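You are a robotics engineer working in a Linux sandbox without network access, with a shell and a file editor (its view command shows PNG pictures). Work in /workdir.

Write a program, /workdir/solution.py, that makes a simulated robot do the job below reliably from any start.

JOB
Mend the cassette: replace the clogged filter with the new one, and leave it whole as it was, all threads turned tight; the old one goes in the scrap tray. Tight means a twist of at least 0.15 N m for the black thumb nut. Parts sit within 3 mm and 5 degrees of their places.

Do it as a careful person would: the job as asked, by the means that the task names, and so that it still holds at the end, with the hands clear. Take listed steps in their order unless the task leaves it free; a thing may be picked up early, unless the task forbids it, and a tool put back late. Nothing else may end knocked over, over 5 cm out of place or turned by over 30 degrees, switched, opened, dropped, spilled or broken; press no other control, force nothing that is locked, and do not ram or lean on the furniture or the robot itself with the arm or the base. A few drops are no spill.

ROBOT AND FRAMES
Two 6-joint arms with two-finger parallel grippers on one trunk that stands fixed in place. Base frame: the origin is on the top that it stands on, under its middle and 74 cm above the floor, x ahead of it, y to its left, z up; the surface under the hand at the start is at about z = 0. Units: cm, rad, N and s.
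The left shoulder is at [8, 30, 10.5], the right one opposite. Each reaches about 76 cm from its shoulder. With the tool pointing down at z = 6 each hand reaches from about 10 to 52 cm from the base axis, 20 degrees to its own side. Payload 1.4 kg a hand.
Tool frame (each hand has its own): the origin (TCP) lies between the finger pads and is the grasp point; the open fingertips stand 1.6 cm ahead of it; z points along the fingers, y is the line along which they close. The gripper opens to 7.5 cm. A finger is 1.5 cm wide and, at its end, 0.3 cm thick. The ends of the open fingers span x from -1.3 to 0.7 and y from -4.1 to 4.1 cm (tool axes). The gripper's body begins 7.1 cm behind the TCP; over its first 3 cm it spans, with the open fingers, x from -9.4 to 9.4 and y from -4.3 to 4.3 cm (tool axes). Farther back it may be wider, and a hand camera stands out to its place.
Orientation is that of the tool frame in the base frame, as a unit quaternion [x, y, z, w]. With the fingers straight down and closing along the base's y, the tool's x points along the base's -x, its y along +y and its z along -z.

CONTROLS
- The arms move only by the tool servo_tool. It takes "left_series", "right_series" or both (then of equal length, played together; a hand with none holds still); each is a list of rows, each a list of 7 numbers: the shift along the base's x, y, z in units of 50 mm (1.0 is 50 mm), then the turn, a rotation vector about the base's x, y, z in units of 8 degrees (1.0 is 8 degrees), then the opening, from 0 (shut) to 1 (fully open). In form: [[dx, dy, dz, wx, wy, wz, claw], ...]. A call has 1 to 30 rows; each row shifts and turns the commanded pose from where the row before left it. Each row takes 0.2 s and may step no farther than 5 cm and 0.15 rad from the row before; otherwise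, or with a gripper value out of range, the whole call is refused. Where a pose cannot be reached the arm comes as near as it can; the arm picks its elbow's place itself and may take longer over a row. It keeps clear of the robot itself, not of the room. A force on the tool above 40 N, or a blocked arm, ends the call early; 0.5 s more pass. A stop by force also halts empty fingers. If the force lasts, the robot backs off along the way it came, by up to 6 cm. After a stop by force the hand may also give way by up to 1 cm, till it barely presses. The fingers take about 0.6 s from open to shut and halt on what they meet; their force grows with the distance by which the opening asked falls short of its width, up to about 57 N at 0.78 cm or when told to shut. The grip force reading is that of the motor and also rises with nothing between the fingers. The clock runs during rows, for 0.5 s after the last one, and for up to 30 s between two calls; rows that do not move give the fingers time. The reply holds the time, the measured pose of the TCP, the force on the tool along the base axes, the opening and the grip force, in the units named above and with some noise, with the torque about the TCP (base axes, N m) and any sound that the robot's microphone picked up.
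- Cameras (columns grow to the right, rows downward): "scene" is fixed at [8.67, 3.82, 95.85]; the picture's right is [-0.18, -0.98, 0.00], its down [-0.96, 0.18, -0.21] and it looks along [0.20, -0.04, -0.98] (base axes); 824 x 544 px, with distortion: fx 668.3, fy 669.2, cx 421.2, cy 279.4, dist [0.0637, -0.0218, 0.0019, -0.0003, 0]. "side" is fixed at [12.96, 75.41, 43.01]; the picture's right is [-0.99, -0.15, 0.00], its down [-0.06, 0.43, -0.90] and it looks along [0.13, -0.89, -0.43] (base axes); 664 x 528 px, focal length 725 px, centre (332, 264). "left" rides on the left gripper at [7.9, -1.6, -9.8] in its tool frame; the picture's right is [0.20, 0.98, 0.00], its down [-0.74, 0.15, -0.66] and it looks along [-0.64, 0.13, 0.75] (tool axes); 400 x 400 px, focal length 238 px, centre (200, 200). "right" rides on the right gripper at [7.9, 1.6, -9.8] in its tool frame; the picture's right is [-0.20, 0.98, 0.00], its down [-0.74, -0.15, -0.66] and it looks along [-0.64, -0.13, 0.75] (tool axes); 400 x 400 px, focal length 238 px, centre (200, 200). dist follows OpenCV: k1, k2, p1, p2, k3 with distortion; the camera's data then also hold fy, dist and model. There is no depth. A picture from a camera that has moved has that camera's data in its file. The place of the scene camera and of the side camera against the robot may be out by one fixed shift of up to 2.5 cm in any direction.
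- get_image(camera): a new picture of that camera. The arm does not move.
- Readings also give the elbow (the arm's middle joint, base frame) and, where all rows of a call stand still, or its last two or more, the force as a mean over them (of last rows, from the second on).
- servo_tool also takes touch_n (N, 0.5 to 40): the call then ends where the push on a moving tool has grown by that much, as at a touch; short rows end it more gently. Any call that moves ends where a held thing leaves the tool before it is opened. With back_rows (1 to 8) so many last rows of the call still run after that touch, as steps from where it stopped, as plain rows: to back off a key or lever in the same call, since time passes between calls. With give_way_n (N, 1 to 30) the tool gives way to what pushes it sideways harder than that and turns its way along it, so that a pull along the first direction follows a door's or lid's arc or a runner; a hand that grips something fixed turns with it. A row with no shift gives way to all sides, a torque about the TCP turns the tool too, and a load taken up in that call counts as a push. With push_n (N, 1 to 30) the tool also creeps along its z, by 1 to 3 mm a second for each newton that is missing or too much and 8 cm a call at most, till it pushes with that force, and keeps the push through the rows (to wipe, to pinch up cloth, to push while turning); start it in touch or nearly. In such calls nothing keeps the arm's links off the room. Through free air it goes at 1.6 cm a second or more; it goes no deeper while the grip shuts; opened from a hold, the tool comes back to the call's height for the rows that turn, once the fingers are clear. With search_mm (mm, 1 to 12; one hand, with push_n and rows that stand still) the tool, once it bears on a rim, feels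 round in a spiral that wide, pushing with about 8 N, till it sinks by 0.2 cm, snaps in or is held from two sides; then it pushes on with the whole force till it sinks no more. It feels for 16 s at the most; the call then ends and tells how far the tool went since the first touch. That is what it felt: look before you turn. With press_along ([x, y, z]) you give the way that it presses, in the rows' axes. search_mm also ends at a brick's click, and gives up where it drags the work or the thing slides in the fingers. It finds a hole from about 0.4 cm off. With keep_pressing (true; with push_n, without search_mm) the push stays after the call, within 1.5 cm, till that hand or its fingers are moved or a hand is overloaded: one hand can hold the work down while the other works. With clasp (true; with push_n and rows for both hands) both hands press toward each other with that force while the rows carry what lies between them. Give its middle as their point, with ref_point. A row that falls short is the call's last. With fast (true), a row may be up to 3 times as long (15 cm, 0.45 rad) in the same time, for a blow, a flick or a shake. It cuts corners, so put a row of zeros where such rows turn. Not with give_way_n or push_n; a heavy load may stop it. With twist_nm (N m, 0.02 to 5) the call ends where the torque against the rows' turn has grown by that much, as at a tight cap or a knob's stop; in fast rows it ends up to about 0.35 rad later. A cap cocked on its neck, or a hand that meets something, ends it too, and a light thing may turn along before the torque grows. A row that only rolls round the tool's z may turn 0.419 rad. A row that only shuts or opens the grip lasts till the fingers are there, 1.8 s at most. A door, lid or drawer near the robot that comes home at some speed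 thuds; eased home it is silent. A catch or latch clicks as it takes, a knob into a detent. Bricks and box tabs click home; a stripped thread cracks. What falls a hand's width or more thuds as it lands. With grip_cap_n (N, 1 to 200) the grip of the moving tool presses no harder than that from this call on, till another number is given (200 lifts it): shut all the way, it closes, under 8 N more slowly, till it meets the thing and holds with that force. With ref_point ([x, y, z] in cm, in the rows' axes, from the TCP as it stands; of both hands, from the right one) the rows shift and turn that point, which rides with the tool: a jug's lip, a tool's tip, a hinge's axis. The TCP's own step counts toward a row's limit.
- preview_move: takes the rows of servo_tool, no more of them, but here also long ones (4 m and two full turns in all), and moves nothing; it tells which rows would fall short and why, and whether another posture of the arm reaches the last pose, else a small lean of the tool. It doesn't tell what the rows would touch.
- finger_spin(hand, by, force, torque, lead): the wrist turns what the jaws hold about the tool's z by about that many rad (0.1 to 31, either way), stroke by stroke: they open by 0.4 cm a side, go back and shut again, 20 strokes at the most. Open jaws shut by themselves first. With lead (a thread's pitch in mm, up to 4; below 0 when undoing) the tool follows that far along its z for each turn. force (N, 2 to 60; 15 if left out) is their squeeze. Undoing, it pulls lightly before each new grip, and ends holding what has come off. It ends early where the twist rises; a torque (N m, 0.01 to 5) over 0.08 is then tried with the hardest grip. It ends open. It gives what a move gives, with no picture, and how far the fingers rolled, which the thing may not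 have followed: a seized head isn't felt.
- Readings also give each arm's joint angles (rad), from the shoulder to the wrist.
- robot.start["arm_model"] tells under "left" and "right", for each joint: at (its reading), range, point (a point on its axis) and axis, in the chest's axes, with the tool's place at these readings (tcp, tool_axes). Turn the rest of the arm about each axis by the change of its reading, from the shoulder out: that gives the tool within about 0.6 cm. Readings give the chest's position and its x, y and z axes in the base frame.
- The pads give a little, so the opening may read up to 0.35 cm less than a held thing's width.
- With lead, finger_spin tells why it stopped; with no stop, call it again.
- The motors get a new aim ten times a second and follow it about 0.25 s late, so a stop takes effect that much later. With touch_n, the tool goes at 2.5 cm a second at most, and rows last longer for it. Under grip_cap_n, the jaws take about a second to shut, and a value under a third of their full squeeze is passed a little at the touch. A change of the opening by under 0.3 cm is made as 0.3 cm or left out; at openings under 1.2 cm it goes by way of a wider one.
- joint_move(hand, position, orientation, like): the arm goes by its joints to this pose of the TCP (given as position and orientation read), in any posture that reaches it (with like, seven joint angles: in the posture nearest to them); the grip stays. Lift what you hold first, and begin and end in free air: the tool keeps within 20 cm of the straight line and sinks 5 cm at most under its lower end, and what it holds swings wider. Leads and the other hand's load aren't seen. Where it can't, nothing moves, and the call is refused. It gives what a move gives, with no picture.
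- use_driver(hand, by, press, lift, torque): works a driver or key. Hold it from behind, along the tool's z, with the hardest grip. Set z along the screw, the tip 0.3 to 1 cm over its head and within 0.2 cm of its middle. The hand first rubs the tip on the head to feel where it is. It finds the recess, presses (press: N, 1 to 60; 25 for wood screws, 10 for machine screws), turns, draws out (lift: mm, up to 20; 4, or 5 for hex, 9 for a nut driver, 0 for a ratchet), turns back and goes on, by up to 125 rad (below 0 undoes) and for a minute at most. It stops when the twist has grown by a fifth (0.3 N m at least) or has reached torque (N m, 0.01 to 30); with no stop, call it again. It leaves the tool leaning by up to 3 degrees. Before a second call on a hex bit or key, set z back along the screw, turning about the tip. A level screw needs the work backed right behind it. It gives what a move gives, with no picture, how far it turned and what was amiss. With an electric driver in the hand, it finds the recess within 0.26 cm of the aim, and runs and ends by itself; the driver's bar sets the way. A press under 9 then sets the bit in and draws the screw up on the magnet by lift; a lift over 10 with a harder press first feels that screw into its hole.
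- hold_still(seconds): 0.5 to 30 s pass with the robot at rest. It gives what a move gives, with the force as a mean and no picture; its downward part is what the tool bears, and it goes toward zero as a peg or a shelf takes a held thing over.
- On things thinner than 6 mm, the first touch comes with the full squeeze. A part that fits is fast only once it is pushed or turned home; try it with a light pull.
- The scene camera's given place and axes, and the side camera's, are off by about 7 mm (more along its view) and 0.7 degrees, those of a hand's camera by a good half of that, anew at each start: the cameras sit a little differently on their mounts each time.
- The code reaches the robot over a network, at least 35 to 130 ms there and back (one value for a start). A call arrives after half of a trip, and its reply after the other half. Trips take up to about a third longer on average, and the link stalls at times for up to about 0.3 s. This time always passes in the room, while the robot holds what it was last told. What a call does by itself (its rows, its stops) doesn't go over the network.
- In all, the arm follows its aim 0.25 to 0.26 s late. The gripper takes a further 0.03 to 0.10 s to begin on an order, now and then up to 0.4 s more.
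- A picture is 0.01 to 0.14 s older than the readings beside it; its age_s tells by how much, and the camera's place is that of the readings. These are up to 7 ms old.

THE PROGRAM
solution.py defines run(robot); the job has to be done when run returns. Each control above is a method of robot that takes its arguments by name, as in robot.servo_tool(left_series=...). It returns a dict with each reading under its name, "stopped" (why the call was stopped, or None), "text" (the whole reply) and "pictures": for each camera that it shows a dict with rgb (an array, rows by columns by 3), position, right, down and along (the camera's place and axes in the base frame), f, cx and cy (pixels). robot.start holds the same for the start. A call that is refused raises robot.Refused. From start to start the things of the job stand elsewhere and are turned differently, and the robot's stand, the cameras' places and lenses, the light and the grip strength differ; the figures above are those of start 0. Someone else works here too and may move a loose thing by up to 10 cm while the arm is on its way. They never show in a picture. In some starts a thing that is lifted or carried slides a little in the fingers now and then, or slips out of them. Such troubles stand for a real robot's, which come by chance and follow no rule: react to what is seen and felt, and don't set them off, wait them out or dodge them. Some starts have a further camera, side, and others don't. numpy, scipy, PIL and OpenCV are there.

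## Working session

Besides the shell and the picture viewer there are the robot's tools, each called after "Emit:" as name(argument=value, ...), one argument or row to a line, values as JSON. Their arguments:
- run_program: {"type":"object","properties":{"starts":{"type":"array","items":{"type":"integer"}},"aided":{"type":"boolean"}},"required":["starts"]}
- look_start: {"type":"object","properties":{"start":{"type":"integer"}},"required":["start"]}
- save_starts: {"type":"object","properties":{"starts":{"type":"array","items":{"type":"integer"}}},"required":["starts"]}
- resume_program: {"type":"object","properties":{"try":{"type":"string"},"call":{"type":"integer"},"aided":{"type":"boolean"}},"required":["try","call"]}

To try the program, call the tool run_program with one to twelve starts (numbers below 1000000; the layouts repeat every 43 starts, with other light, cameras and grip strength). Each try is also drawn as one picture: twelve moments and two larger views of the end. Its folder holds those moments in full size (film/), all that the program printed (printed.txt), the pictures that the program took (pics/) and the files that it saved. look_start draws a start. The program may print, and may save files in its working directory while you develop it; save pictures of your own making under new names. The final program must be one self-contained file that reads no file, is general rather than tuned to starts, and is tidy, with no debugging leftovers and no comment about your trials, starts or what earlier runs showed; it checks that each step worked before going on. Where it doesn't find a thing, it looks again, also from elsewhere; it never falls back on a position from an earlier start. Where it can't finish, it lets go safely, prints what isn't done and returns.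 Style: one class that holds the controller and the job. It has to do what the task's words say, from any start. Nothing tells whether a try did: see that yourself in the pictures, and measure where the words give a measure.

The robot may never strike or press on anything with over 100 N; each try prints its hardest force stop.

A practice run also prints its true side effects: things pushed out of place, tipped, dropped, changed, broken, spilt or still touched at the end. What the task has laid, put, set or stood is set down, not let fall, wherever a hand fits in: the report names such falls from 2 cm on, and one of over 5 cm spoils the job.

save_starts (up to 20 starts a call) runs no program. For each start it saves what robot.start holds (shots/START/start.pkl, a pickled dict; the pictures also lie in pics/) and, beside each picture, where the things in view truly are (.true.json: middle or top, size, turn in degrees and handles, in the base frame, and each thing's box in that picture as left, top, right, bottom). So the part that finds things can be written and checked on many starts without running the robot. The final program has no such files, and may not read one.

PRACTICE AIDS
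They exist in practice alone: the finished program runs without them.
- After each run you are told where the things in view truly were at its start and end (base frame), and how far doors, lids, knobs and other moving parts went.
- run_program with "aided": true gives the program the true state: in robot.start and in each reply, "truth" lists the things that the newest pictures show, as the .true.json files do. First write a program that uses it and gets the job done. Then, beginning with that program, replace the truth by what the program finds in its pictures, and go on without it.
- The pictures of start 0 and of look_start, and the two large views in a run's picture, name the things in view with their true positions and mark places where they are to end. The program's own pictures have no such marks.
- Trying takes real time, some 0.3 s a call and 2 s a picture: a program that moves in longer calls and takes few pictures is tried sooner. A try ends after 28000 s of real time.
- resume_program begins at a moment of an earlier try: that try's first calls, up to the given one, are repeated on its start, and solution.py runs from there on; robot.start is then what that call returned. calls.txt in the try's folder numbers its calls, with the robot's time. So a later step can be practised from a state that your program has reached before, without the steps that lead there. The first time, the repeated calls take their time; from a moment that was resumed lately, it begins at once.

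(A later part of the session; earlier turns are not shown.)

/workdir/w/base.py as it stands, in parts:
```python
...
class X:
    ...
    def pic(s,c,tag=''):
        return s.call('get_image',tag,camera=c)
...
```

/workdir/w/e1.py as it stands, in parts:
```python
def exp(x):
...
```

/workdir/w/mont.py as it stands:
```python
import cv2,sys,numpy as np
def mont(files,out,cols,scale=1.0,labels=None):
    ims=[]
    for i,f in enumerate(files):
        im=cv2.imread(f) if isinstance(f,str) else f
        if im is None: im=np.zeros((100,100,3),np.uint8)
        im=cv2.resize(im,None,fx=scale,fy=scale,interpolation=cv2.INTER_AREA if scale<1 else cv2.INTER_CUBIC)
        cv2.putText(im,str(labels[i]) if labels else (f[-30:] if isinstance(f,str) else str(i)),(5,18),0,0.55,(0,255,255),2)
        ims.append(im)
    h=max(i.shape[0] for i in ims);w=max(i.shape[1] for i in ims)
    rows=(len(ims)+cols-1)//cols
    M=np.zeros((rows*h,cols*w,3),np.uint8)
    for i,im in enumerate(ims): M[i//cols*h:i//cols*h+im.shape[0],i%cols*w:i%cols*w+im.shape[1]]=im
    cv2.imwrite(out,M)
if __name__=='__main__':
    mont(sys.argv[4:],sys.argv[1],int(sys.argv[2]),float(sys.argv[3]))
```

Emit:
run_program(
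  starts=[0],
  aided=true,
)

```text
start 0: the program ran to its end; ended at 39 s after 43 calls; force stops 0; side effects: none; picture: runs/004_start0/film.png
truly, at the start (base frame, cm): cassette frame middle [27.4, 0.0, 2.8], turned -112.0 degrees; carbon pad middle [27.4, 0.0, 0.7], turned -112.0 degrees; new filter middle [32.1, 24.4, 0.8], turned -151.0 degrees; dust screen middle [27.4, 0.0, 3.1], turned -112.0 degrees; grille middle [27.4, 0.0, 3.9], turned -112.0 degrees; black thumb nut middle [31.2, 9.3, 5.0], turned -112.0 degrees; black thumb nut middle [23.5, -9.2, 5.0], turned -112.0 degrees; clogged filter middle [27.4, 0.0, 1.9], turned -112.0 degrees; scrap tray top [33.5, -22.3, 0.4], turned -94.0 degrees; scrap tray middle [33.5, -22.3, 1.4], turned -94.0 degrees; battery lid middle [33.7, 44.2, 1.7], turned -90.0 degrees; parts board middle [27.9, 49.2, 0.8], turned -90.0 degrees; circuit board middle [30.9, 54.3, 2.1], turned -92.0 degrees; filter cassette leaflet middle [60.8, 6.0, 13.3], turned -92.0 degrees; key mat middle [21.1, 54.4, 1.2], turned -90.0 degrees; remote control leaflet middle [53.3, 66.0, 13.3], turned -90.0 degrees
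truly, at the end (base frame, cm): cassette frame middle [27.4, 0.0, 2.8], turned -112.0 degrees; carbon pad middle [27.4, 0.0, 0.7], turned -112.0 degrees; new filter middle [32.1, 24.4, 0.8], turned -151.0 degrees; dust screen middle [27.4, 0.0, 3.1], turned -112.0 degrees; grille middle [27.4, 0.0, 3.9], turned -112.0 degrees; black thumb nut middle [31.2, 9.3, 5.0], turned -112.0 degrees; black thumb nut middle [23.5, -9.2, 5.0], turned -112.0 degrees; clogged filter middle [27.4, 0.0, 1.9], turned -112.0 degrees; scrap tray top [33.5, -22.3, 0.4], turned -94.0 degrees; scrap tray middle [33.5, -22.3, 1.4], turned -94.0 degrees; filter cassette leaflet middle [60.8, 6.0, 13.3], turned -92.0 degrees; black battery middle [26.9, 42.0, 1.5], turned -90.0 degrees
0.5 -0.1] T [-0.01  0.02 -0.05] gap 7.5 0.0 None []
y+.1         t=16.2 [39.16 29.06 11.55] z [-1.26 -0.8 ] head -0.1 F [ 1.6  0.7 -0.1] T [ 0.    0.02 -0.07] gap 7.5 0.0 None []
y+.1         t=17.0 [39.17 29.1  11.56] z [-1.26 -0.8 ] head -0.1 F [ 5.   0.4 -0.3] T [-0.01  0.02 -0.02] gap 7.5 0.0 None []
y+.1         t=17.8 [39.15 29.15 11.57] z [-1.26 -0.8 ] head -0.0 F [ 2.9 -0.1 -0.8] T [0.04 0.02 0.  ] gap 7.5 0.1 None []
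y+.1         t=18.6 [39.17 29.19 11.58] z [-1.26 -0.8 ] head 0.1 F [ 5.6 -0.6  0.8] T [ 0.    0.   -0.01] gap 7.5 0.1 None []
y+.1         t=19.5 [39.19 29.22 11.58] z [-1.14 -0.8 ] head 0.1 F [ 5.4 -0.7  1.4] T [ 0.02  0.05 -0.04] gap 7.5 0.1 None []
y+.1         t=20.3 [39.14 29.26 11.54] z [-1.26 -0.8 ] head 0.2 F [5.7 0.  1.8] T [0.04 0.05 0.04] gap 7.5 0.0 None []
go           t=24.3 [29.26  4.83 15.31] z [-0.2  -1.53] head -111.2 F [-5.6  8.4 -4.9] T [-0.11 -0.02  0.04] gap 7.5 0.0 None []
[29.27  4.64 15.  ]
go           t=25.1 [29.2   4.66 15.09] z [-0.03 -0.16] head -112.3 F [-3.9  4.9 -2.9] T [-0.11 -0.01  0.05] gap 7.5 0.1 None []
go           t=26.4 [27.5  -0.03 10.37] z [-0.03 -0.16] head -112.8 F [-0.8  4.8  2. ] T [ 0.    0.08 -0.1 ] gap 7.5 0.2 None []
[27.4  0.  10. ]
go           t=27.2 [27.43 -0.04  9.98] z [-0.25 -0.03] head -112.2 F [1.9 0.2 2. ] T [ 0.05  0.13 -0.05] gap 7.5 0.1 None []
go           t=28.9 [30.91  9.29  9.24] z [-0.75  1.29] head -111.2 F [ 3.1 -4.8  1.2] T [-0.04  0.18 -0.02] gap 7.5 0.1 None []
[31.15  9.27 10.  ]
go           t=29.7 [31.12  9.4   9.84] z [-0.    0.41] head -112.0 F [ 0.4 -1.6 -1.4] T [-0.01  0.04  0.08] gap 7.5 0.1 None []
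go           t=32.8 [28.28  1.98 14.61] z [ 1.33 -0.39] head -42.0 F [-0.9  3.  -0.7] T [-0.06  0.03 -0.07] gap 7.5 0.1 None []
[27.4  0.  15. ]
go           t=33.7 [28.06  1.76 14.56] z [ 1.01 -0.23] head -38.8 F [-5.   6.6 -3.6] T [-0.06  0.   -0.1 ] gap 7.5 0.0 None []
go           t=35.0 [27.56  0.08  9.64] z [0.54 0.36] head -21.8 F [-3.   4.8  0.3] T [ 0.1   0.   -0.08] gap 7.5 0.1 None []
[27.4  0.   9. ]
go           t=36.0 [27.48  0.14  8.72] z [-0.18  0.27] head -21.8 F [-5.2  5.1 -0.9] T [ 0.11 -0.06  0.04] gap 7.5 0.0 None []
go           t=38.1 [27.3  -0.15 13.42] z [-0.01 -0.26] head -59.7 F [-2.9  4.7 -2.3] T [ 0.01 -0.05  0.07] gap 7.5 0.0 None []
[27.4  0.  15. ]
go           t=39.0 [27.23 -0.14 13.41] z [ 0.1  -0.06] head -61.2 F [ 2.4 -3.   1.7] T [0.   0.03 0.06] gap 7.5 0.0 None []
taken
['stopped', 'text', 'taken', 'truth', 'pictures']
```

```bash
cd /workdir && ls -R runs/004_start0 | head -60; head -70 runs/004_start0/printed.txt; tail -5 runs/004_start0/calls.txt; python3 w/mont.py w/m0.png 3 1.6 runs/004_start0/pics/*left.png
```

```text
runs/004_start0:
calls.txt
film
film.png
log.pkl
pics
printed.txt
solution.py

runs/004_start0/film:
00_0s.png
01_6s.png
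02_6s.png
03_11s.png
04_17s.png
05_17s.png
06_24s.png
07_24s.png
08_30s.png
09_35s.png
10_35s.png
11_39s.png

runs/004_start0/pics:
000_left.json
000_left.png
000_right.json
000_right.png
000_scene.json
000_scene.png
000_side.json
000_side.png
032_left.json
032_left.png
035_left.json
035_left.png
039_left.json
039_left.png
042_left.json
042_left.png
046_left.json
046_left.png
049_left.json
049_left.png
/workdir/runs/004_start0 <class 'list'>
             t=0.0 [39.76 29.44 11.57] z [-0.34 -0.8 ] head 0.2 F [-0.4  0.8  0.3] T [0.01 0.01 0.05] gap 7.5 0.0 None ['scene', 'right', 'left', 'side']
zero         t=0.8 [39.77 29.41 11.57] z [-0.34 -0.8 ] head 0.2 F [-0.1 -1.1 -0.7] T [-0.02 -0.03  0.03] gap 7.5 0.0 None []
zero         t=1.6 [39.77 29.41 11.57] z [-0.34 -0.8 ] head 0.2 F [ 0.1 -0.2  0.5] T [-0.04  0.02  0.01] gap 7.5 0.1 None []
zero         t=2.4 [39.77 29.41 11.57] z [-0.34 -0.8 ] head 0.2 F [ 1.1  0.1 -0.9] T [ 0.    0.01 -0.01] gap 7.5 0.1 None []
time_s: 2.4
left_position: [39.77, 29.41, 11.57]
left_orientation: [-0.002, 1.0, -0.007, -0.003]
left_contact_force: [1.1, 0.1, -0.9]
left_mean force: [0.23, -0.1, 0.16]
left_wrist_torque: [0.0, 0.01, -0.01]
left_finger_gap: 7.5
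left_finger_force: 0.1
left_joint angles: [0.009, 0.436, 0.0, 1.332, 1.382, 1.557, 0.012]
left_elbow: [19.08, 29.9, 34.39]
right_position: [39.82, -29.44, 12.07]
right_orientation: [-0.001, 1.0, 0.006, -0.012]
right_contact_force: [-0.3, 0.0, 0.1]
right_mean force: [-0.25, 0.37, 0.21]
right_wrist_torque: [0.01, 0.05, 0.01]
right_finger_gap: 7.5
right_finger_force: 0.0
right_joint angles: [0.009, 0.454, 0.0, 1.288, 1.422, 1.559, 0.007]
right_elbow: [19.61, -29.9, 34.21]
left joints allow a turn about the tool's z of: [2.094, -2.094]
chest position: [0.01, -0.0, 10.51]
chest axes: [[1.0, 0.0, 0.0], [0.0, 1.0, 0.0], [0.0, 0.0, 1.0]]
['stopped', 'text', 'time_s', 'left_position', 'left_orientation', 'left_contact_force', 'left_mean force', 'left_wrist_torque', 'left_finger_gap', 'left_finger_force', 'left_joint angles', 'left_elbow', 'right_position', 'right_orientation', 'right_contact_force', 'right_mean force', 'right_wrist_torque', 'right_finger_gap', 'right_finger_force', 'right_joint angles', 'right_elbow', "left joints allow a turn about the tool's z of", 'chest position', 'chest axes', 'truth', 'pictures']
up.1         t=3.2 [39.75 29.43 11.58] z [-0.46 -0.8 ] head 0.2 F [-4.6 -0.1 -2.7] T [ 0.   -0.02  0.02] gap 7.5 0.0 None []
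up.1         t=4.1 [39.78 29.31 11.67] z [-0.34 -0.8 ] head 0.1 F [-4.8 -0.5 -3.2] T [ 0.01 -0.08  0.01] gap 7.5 0.1 None []
up.1         t=4.9 [39.76 29.33 11.68] z [-0.34 -0.8 ] head 0.1 F [-3.2  0.3 -2. ] T [ 0.   -0.06  0.  ] gap 7.5 0.1 None []
up.1         t=5.7 [39.77 29.42 11.77] z [-0.34 -0.8 ] head 0.2 F [-4.1 -0.5 -2.4] T [-0.03 -0.04 -0.01] gap 7.5 0.1 None []
x-.1         t=6.5 [39.8  29.4  11.77] z [-0.34 -0.8 ] head 0.1 F [ 1.  -1.  -0.6] T [ 0.   -0.01 -0.04] gap 7.5 0.0 None []
x-.1         t=7.3 [39.71 29.33 11.77] z [-0.34 -0.8 ] head 0.1 F [ 9.4 -0.1  3.1] T [-0.04 -0.01  0.  ] gap 7.5 0.1 None []
x-.1         t=8.1 [39.68 29.4  11.73] z [-0.57 -0.8 ] head 0.1 F [5.3 0.5 1.7] T [0.   0.   0.04] gap 7.5 0.1 None []
x-.1         t=8.9 [39.66 29.42 11.73] z [-0.57 -0.8 ] head 0.2 F [5.6 0.2 1.5] T [-0.02 -0.01  0.03] gap 7.5 0.1 None []
x-.1         t=9.8 [39.38 29.42 11.55] z [-1.14 -0.8 ] head 0.2 F [5.5 0.2 2.1] T [-0.01  0.04  0.  ] gap 7.5 0.1 None []
x-.1         t=10.6 [39.23 29.37 11.62] z [-1.14 -0.8 ] head 0.1 F [11.1  0.4  2.6] T [ 0.   -0.04 -0.05] gap 7.5 0.0 None []
y-.1         t=11.4 [39.25 29.34 11.6 ] z [-1.14 -0.8 ] head 0.1 F [5.2 0.7 1.3] T [ 0.01 -0.05 -0.03] gap 7.5 0.1 None []
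y-.1         t=12.2 [39.23 29.3  11.62] z [-1.15 -0.8 ] head -0.0 F [5.3 0.5 1.6] T [ 0.   -0.02 -0.05] gap 7.5 0.2 None []
y-.1         t=13.0 [39.18 29.26 11.54] z [-1.26 -0.8 ] head -0.0 F [6.5 0.5 1.6] T [ 0.    0.04 -0.03] gap 7.5 0.1 None []
y-.1         t=13.8 [39.17 29.22 11.54] z [-1.26 -0.8 ] head -0.1 F [2.9 0.4 0.6] T [ 0.01  0.04 -0.06] gap 7.5 0.0 None []
y-.1         t=14.6 [39.17 29.06 11.54] z [-1.26 -0.8 ] head -0.1 F [ 2.6  1.2 -0.4] T [-0.03  0.02 -0.08] gap 7.5 0.2 None []
y-.1         t=15.4 [39.17 29.05 11.55] z [-1.26 -0.8 ] head -0.1 F [ 2.7  0.5 -0.1] T [-0.01  0.02 -0.05] gap 7.5 0.0 None []
y+.1         t=16.2 [39.16 29.06 11.55] z [-1.26 -0.8 ] head -0.1 F [ 1.6  0.7 -0.1] T [ 0.    0.02 -0.07] gap 7.5 0.0 None []
y+.1         t=17.0 [39.17 29.1  11.56] z [-1.26 -0.8 ] head -0.1 F [ 5.   0.4 -0.3] T [-0.01  0.02 -0.02] gap 7.5 0.0 None []
y+.1         t=17.8 [39.15 29.15 11.57] z [-1.26 -0.8 ] head -0.0 F [ 2.9 -0.1 -0.8] T [0.04 0.02 0.  ] gap 7.5 0.1 None []
y+.1         t=18.6 [39.17 29.19 11.58] z [-1.26 -0.8 ] head 0.1 F [ 5.6 -0.6  0.8] T [ 0.    0.   -0.01] gap 7.5 0.1 None []
y+.1         t=19.5 [39.19 29.22 11.58] z [-1.14 -0.8 ] head 0.1 F [ 5.4 -0.7  1.4] T [ 0.02  0.05 -0.04] gap 7.5 0.1 None []
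y+.1         t=20.3 [39.14 29.26 11.54] z [-1.26 -0.8 ] head 0.2 F [5.7 0.  1.8] T [0.04 0.05 0.04] gap 7.5 0.0 None []
go           t=24.3 [29.26  4.83 15.31] z [-0.2  -1.53] head -111.2 F [-5.6  8.4 -4.9] T [-0.11 -0.02  0.04] gap 7.5 0.0 None []
[29.27  4.64 15.  ]
go           t=25.1 [29.2   4.66 15.09] z [-0.03 -0.16] head -112.3 F [-3.9  4.9 -2.9] T [-0.11 -0.01  0.05] gap 7.5 0.1 None []
go           t=26.4 [27.5  -0.03 10.37] z [-0.03 -0.16] head -112.8 F [-0.8  4.8  2. ] T [ 0.    0.08 -0.1 ] gap 7.5 0.2 None []
[27.4  0.  10. ]
go           t=27.2 [27.43 -0.04  9.98] z [-0.25 -0.03] head -112.2 F [1.9 0.2 2. ] T [ 0.05  0.13 -0.05] gap 7.5 0.1 None []
go           t=28.9 [30.91  9.29  9.24] z [-0.75  1.29] head -111.2 F [ 3.1 -4.8  1.2] T [-0.04  0.18 -0.02] gap 7.5 0.1 None []
[31.15  9.27 10.  ]
go           t=29.7 [31.12  9.4   9.84] z [-0.    0.41] head -112.0 F [ 0.4 -1.6 -1.4] T [-0.01  0.04  0.08] gap 7.5 0.1 None []
go           t=32.8 [28.28  1.98 14.61] z [ 1.33 -0.39] head -42.0 F [-0.9  3.  -0.7] T [-0.06  0.03 -0.07] gap 7.5 0.1 None []
[27.4  0.  15. ]
go           t=33.7 [28.06  1.76 14.56] z [ 1.01 -0.23] head -38.8 F [-5.   6.6 -3.6] T [-0.06  0.   -0.1 ] gap 7.5 0.0 None []
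go           t=35.0 [27.56  0.08  9.64] z [0.54 0.36] head -21.8 F [-3.   4.8  0.3] T [ 0.1   0.   -0.08] gap 7.5 0.1 None []
[27.4  0.   9. ]
go           t=36.0 [27.48  0.14  8.72] z [-0.18  0.27] head -21.8 F [-5.2  5.1 -0.9] T [ 0.11 -0.06  0.04] gap 7.5 0.0 None []
go           t=38.1 [27.3  -0.15 13.42] z [-0.01 -0.26] head -59.7 F [-2.9  4.7 -2.3] T [ 0.01 -0.05  0.07] gap 7.5 0.0 None []
[27.4  0.  15. ]
go           t=39.0 [27.23 -0.14 13.41] z [ 0.1  -0.06] head -61.2 F [ 2.4 -3.   1.7] T [0.   0.03 0.06] gap 7.5 0.0 None []
taken
['stopped', 'text', 'taken', 'truth', 'pictures']
39 36.0 s servo_tool
40 36.1 s get_image
41 38.1 s servo_tool
42 39.0 s servo_tool
43 39.0 s get_image
```

View /workdir/w/m0.png

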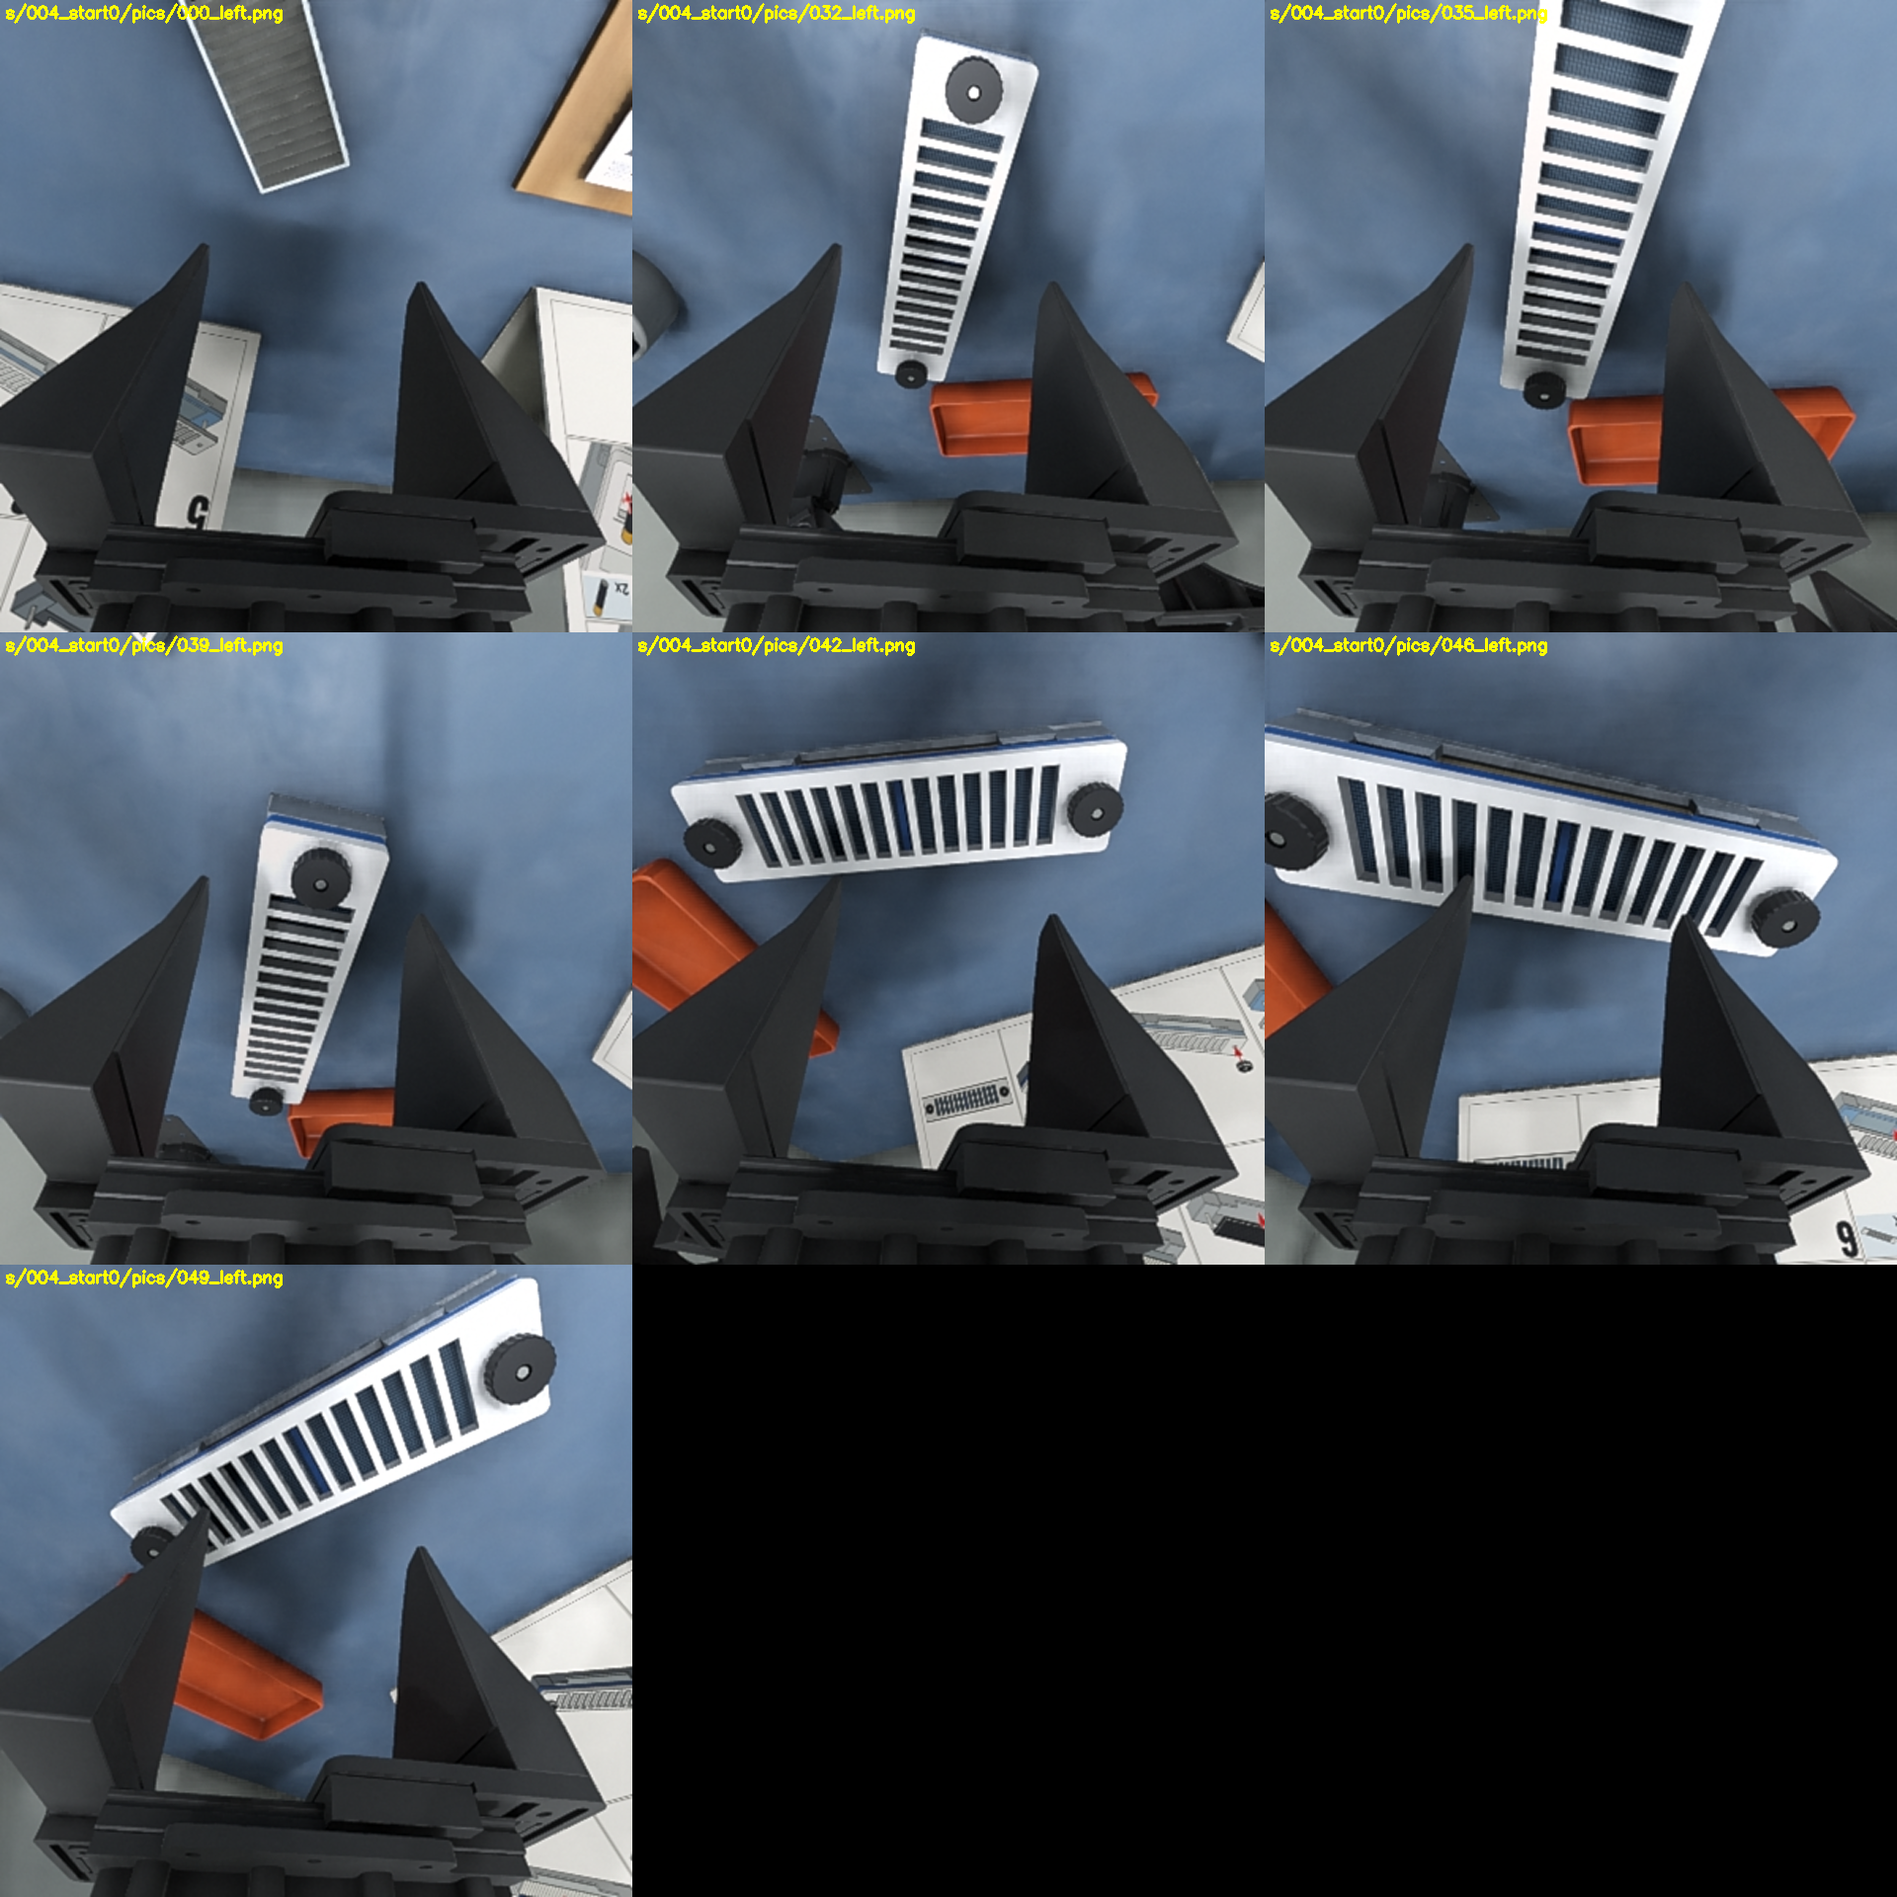

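```bash
cd /workdir && cat > w/vis0.py <<'E'
import numpy as np, cv2, pickle
from scipy.spatial.transform import Rotation as Rot
from scipy.ndimage import map_coordinates
np.set_printoptions(precision=2,suppress=True,linewidth=170)
def T_(R=np.eye(3),p=(0,0,0)):
    T=np.eye(4);T[:3,:3]=R;T[:3,3]=p;return T
def inv(T): return T_(T[:3,:3].T,-T[:3,:3].T@T[:3,3])
def Rz(a): return Rot.from_rotvec([0,0,a]).as_matrix()
def camT(p):
    return T_(Rot.from_matrix(np.c_[p['right'],p['down'],p['along']]).as_matrix(),p['position'])
def proj(pic,T,X):
    Y=X@T[:3,:3].T+T[:3,3]
    return Y[:,:2]/Y[:,2:]*pic['f']+[pic['cx']-.5,pic['cy']-.5]
def rectify(pic,T,x0,x1,y0,y1,z,res=0.02):
    gx,gy=np.meshgrid(np.arange(x0,x1,res),np.arange(y1,y0,-res))
    uv=proj(pic,T,np.c_[gx.ravel(),gy.ravel(),np.full(gx.size,z)]).astype(np.float32)
    return cv2.remap(pic['rgb'][...,::-1],uv[:,0].reshape(gx.shape),uv[:,1].reshape(gx.shape),cv2.INTER_CUBIC)
def load(run):
    import glob
    return pickle.load(open(glob.glob(f'/workdir/runs/{run}*/log.pkl')[0],'rb'))
def pics(run):
    st,log=load(run);last=st;out=[]
    for n,tag,k,o in log:
        if 'left_position' in o: last=o
        if n=='get_image': out.append((tag,k['camera'],o['pictures'][k['camera']],last,o))
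    return st,out
def toolT(o,h): return T_(Rot.from_quat(o[h+'_orientation']).as_matrix(),o[h+'_position'])
E
cat > w/t1.py <<'E'
from vis0 import *
from mont import mont
st,P=pics('004')
W=T_(Rz(np.radians(-112)),(27.4,0,0))
ims=[]
for tag,c,p,o,_ in P:
    T=inv(camT(p))@W
    print(inv(toolT(o,c))@camT(p))
    im=rectify(p,T,-15,15,-6,6,4.3,0.04)
    cv2.rectangle(im,(int(3.6/.04),int(3.2/.04)),(int(26.4/.04),int(8.8/.04)),(0,0,255),1)
    ims.append(im)
mont(ims,'m0.png',2)
E
cd w; python3 t1.py | head -10
```

```text
[[ 0.2  -0.74 -0.64  7.82]
 [ 0.98  0.15  0.13 -1.55]
 [-0.   -0.66  0.75 -9.76]
 [ 0.    0.    0.    1.  ]]
[[ 0.21 -0.74 -0.64  7.8 ]
 [ 0.98  0.16  0.13 -1.63]
 [ 0.   -0.65  0.76 -9.78]
 [ 0.    0.    0.    1.  ]]
[[ 0.2  -0.74 -0.64  7.79]
 [ 0.98  0.15  0.13 -1.57]
```

View /workdir/w/m0.png

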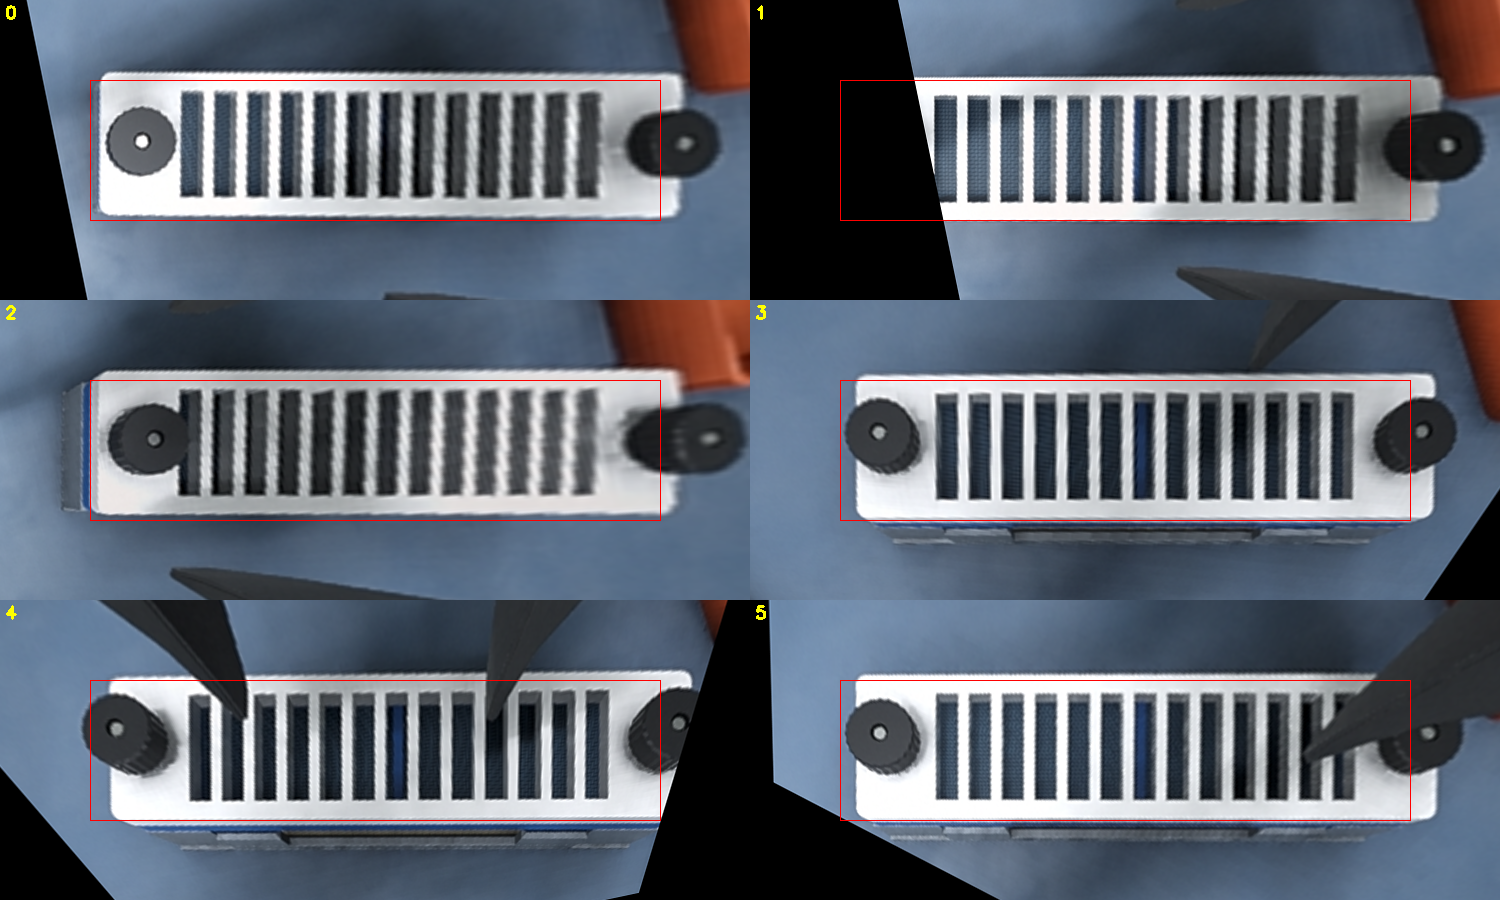

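```bash
cd /workdir/w && cat >> vis0.py <<'E'

def rect_edges(cx,cy,lx,ly,z,sign,step=0.4,margin=0.15):
    """points, tangents, and direction towards the dark side"""
    out=[]
    for ax,(L,Wd) in enumerate(((lx,ly),(ly,lx))):
        n=max(1,int((L-2*margin)/step)+1)
        for s in (-1,1):
            for t in (np.linspace(-L/2+margin,L/2-margin,n) if n>1 else [0]):
                p=[0,0,z];p[ax]=t;p[1-ax]=s*Wd/2;p[0]+=cx;p[1]+=cy
                tg=[0,0,0];tg[ax]=1;nn=[0,0,0];nn[1-ax]=s*sign
                out.append(p+tg+nn)
    return np.array(out,float)
def grille(pitch=1.3,sw=0.85,sl=4.1,z=4.3,L=22.8,Wd=5.6):
    E=[rect_edges(0,0,L,Wd,z,1,0.5,0.6)]
    for i in range(-6,7): E.append(rect_edges(i*pitch,0,sw,sl,z,-1,0.6,0.3))
    return np.vstack(E)
def measure(img,pic,T,E,reach):
    X=E[:,:3]
    u=proj(pic,T,X);t=proj(pic,T,X+0.01*E[:,3:6])-u;t/=np.linalg.norm(t,axis=1)[:,None]
    n=np.c_[-t[:,1],t[:,0]]
    n*=np.sign(((proj(pic,T,X+0.01*E[:,6:9])-u)*n).sum(1))[:,None]
    s=np.arange(-reach-1,reach+1.01,0.25)
    prof=0
    for k in (-1,0,1):
        pts=u[:,None]+n[:,None]*s[None,:,None]+k*t[:,None]
        prof=prof+map_coordinates(img,[pts[...,1],pts[...,0]],order=1,mode='nearest')/3
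    g=-(prof[:,4:]-prof[:,:-4]);s=s[2:-2]
    sc=g*np.exp(-0.5*(s/(reach))**2)
    k=np.clip(sc[:,2:-2].argmax(1)+2,2,len(s)-3);i=np.arange(len(k))
    a,b,c=g[i,k-2],g[i,k],g[i,k+2]
    d=s[k]+0.5*np.clip(0.5*(a-c)/np.minimum(a-2*b+c,-1e-6),-1,1)
    ok=(u>3).all(1)&(u<396).all(1)&(b>8)
    return u,n,d,b,ok
def fit(pic,T,E,reaches=(6,4,3,2,2),mask=None):
    img=pic['rgb'].astype(np.float32).min(2)
    T=T.copy();bias=0
    for r in reaches:
        u,n,d,g,ok=measure(img,pic,T,E,r)
        tgt=((u*n).sum(1)+d)
        for it in range(6):
            Y=E[:,:3]@T[:3,:3].T+T[:3,3]
            u=proj(pic,T,E[:,:3]);res=tgt-(u*n).sum(1)-bias
            a=pic['f']*np.c_[n/Y[:,2:],-(n*Y[:,:2]).sum(1)/Y[:,2]**2]
            J=np.c_[a,np.cross(Y,a),np.ones(len(a))]
            w=ok*np.minimum(g/40,1)/(1+(res/(r*0.2))**2)**2
            x=np.linalg.solve(J.T@(J*w[:,None])+np.diag([.1,.1,.1,10,10,10,10]),J.T@(w*res))
            T=T_(Rot.from_rotvec(x[3:6]).as_matrix(),x[:3])@T;bias+=x[6]
    inl=ok&(abs(res)<0.7)
    return T,inl.sum(),ok.sum(),np.sqrt((res[inl]**2).mean()),bias,res,inl
def err6(T): return np.r_[T[:3,3],np.degrees(Rot.from_matrix(T[:3,:3]).as_rotvec())]
E
cat > t2.py <<'E'
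from vis0 import *
from mont import mont
from scipy.optimize import minimize
st,P=pics('004')
W=T_(Rz(np.radians(-112)),(27.4,0,0))
W0=W@T_(p=(0.6,0.2,0))
Ts=[]
for tag,c,p,o,_ in P:
    T,*r=fit(p,inv(camT(p))@W0,grille());Ts.append(T)
    print(r[:4])
def cost(v):
    c=0
    for (tag,cc,p,o,_),T in zip(P,Ts):
        r=fit(p,T,grille(*v),(2,2));c+=np.minimum(r[5]**2,0.5).mean()
    return c
v=minimize(cost,[1.3,.85,4.1],method='Nelder-Mead',options=dict(xatol=2e-3,fatol=1e-4)).x;print(list(v))
ims=[]
for (tag,c,p,o,_),T in zip(P,Ts):
    T,*r=fit(p,T,grille(*v),(2,2));
    true_cam=W@inv(T); tool=toolT(o,c); he=inv(tool)@camT(p)
    true_tool=true_cam@inv(he)
    print(np.array(r[:4]),'dp',true_tool[:3,3]-tool[:3,3],'dR',np.degrees(Rot.from_matrix(true_tool[:3,:3]@tool[:3,:3].T).as_rotvec()),'tool frame',err6(inv(tool)@true_tool),o[c+'_joint angles'])
    im=rectify(p,T,-15,15,-6,6,4.3,0.04)
    for e in grille(*v): cv2.circle(im,(int((e[0]+15)/.04),int((6-e[1])/.04)),1,(0,0,255),-1)
    ims.append(im)
mont(ims,'m0.png',2)
E
python3 t2.py
```

```text
[np.int64(283), np.int64(285), np.float64(0.1579941331564316), np.float64(-0.03673990982004486)]
[np.int64(255), np.int64(261), np.float64(0.21423946326885973), np.float64(-0.09976521222486913)]
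[np.int64(281), np.int64(284), np.float64(0.1575947264379832), np.float64(0.01563362111122144)]
[np.int64(273), np.int64(281), np.float64(0.16442650350319912), np.float64(-0.113011477620772)]
[np.int64(260), np.int64(269), np.float64(0.17337233437660446), np.float64(-0.19276012864212216)]
[np.int64(246), np.int64(271), np.float64(0.10908548588444761), np.float64(-0.06187866887014629)]
[np.float64(1.3028069125786974), np.float64(0.9096864347498247), np.float64(4.22565243237462)]
[301.   311.     0.13   0.2 ] dp [ 0.18  0.37 -0.3 ] dR [0.42 1.23 0.18] tool frame [ 0.41  0.02  0.3   1.3  -0.08 -0.18] [0.937, 0.368, 0.0, 1.285, 1.487, 1.567, -1.023]
[285.   286.     0.11   0.22] dp [ 0.3  0.5 -0.3] dR [ 0.84  0.98 -0.01] tool frame [0.58 0.09 0.3  1.23 0.41 0.  ] [1.044, 0.482, 0.0, 1.325, 1.337, 1.567, -0.913]
[305.   310.     0.15   0.23] dp [-0.05  0.29 -0.25] dR [ 0.32  1.26 -0.1 ] tool frame [ 0.25 -0.15  0.25  1.28 -0.18  0.11] [0.813, 0.271, 0.0, 1.623, 1.253, 1.574, -1.141]
[306.   307.     0.14   0.22] dp [ 0.28  0.58 -0.17] dR [0.66 0.53 0.09] tool frame [ 0.15  0.62  0.18 -0.18  0.82 -0.08] [0.887, 0.52, 0.0, 1.082, 1.525, 1.583, 0.211]
[287.   295.     0.14   0.23] dp [ 0.31  0.73 -0.22] dR [1.16 0.29 0.05] tool frame [-0.02  0.79  0.22 -0.97  0.7  -0.05] [0.89, 0.538, 0.0, 1.293, 1.318, 1.573, 0.51]
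[287.   296.     0.09   0.29] dp [ 0.33  0.55 -0.27] dR [0.85 0.67 0.19] tool frame [ 0.33  0.55  0.27  0.18  1.06 -0.19] [0.969, 0.579, 0.0, 1.037, 1.524, 1.571, -0.099]
```

View /workdir/w/m0.png

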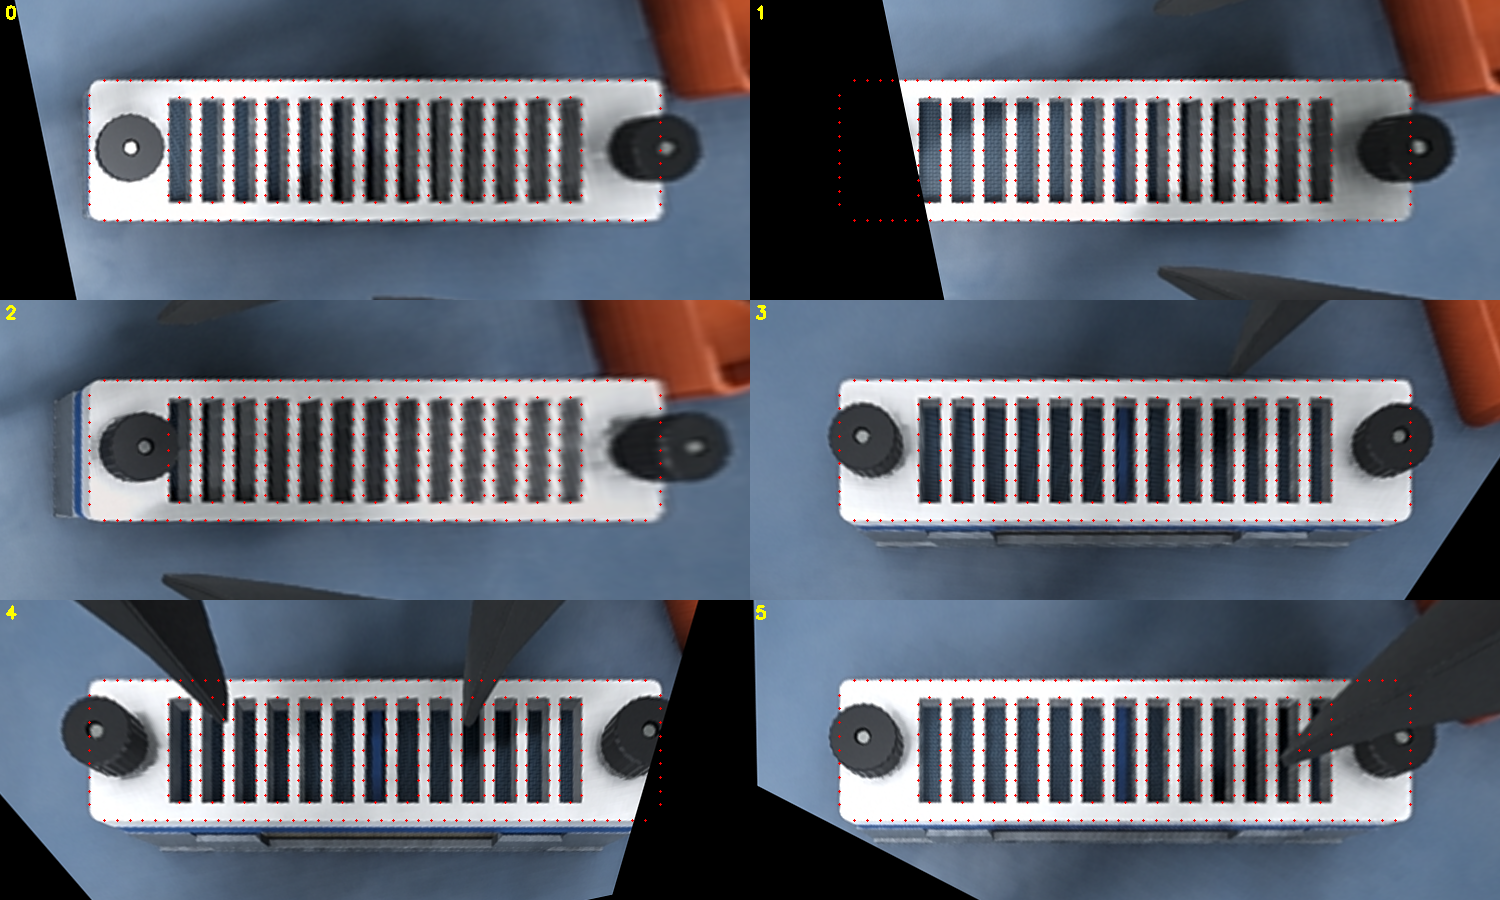

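```bash
cd /workdir/w && cat > t3.py <<'E'
from vis0 import *
from mont import mont
H={'left':[],'right':[]};ims=[]
for s in range(60):
    d=pickle.load(open(f'../shots/{s}/start.pkl','rb'))
    for h in H:
        H[h].append(inv(toolT(d,h))@camT(d['pictures'][h]))
    if s<6: ims+=[d['pictures']['right']['rgb'][120:,:,::-1].copy()]
for h in H:
    A=np.array(H[h]);np.set_printoptions(precision=4);print(h);print(A.mean(0));print(A.std(0))
for s in range(6):
    d=pickle.load(open(f'../shots/{s}/start.pkl','rb'));ims+=[d['pictures']['left']['rgb'][120:,:,::-1].copy()]
ims=[(255*(i/255.)**0.6).astype(np.uint8) for i in ims]
mont(ims,'m0.png',3,1.5)
E
python3 t3.py
```

```text
left
[[ 0.2026 -0.7385 -0.6431  7.862 ]
 [ 0.9793  0.1531  0.1327 -1.6344]
 [ 0.0004 -0.6566  0.7542 -9.7729]
 [ 0.      0.      0.      1.    ]]
[[0.0011 0.0008 0.0009 0.0691]
 [0.0002 0.001  0.0011 0.0665]
 [0.001  0.0009 0.0007 0.0276]
 [0.     0.     0.     0.    ]]
right
[[-0.2026 -0.7386 -0.643   7.8679]
 [ 0.9793 -0.153  -0.1329  1.6203]
 [-0.0002 -0.6566  0.7542 -9.7586]
 [ 0.      0.      0.      1.    ]]
[[0.0012 0.0009 0.001  0.0997]
 [0.0003 0.0011 0.0012 0.0895]
 [0.0011 0.001  0.0008 0.0281]
 [0.     0.     0.     0.    ]]
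```

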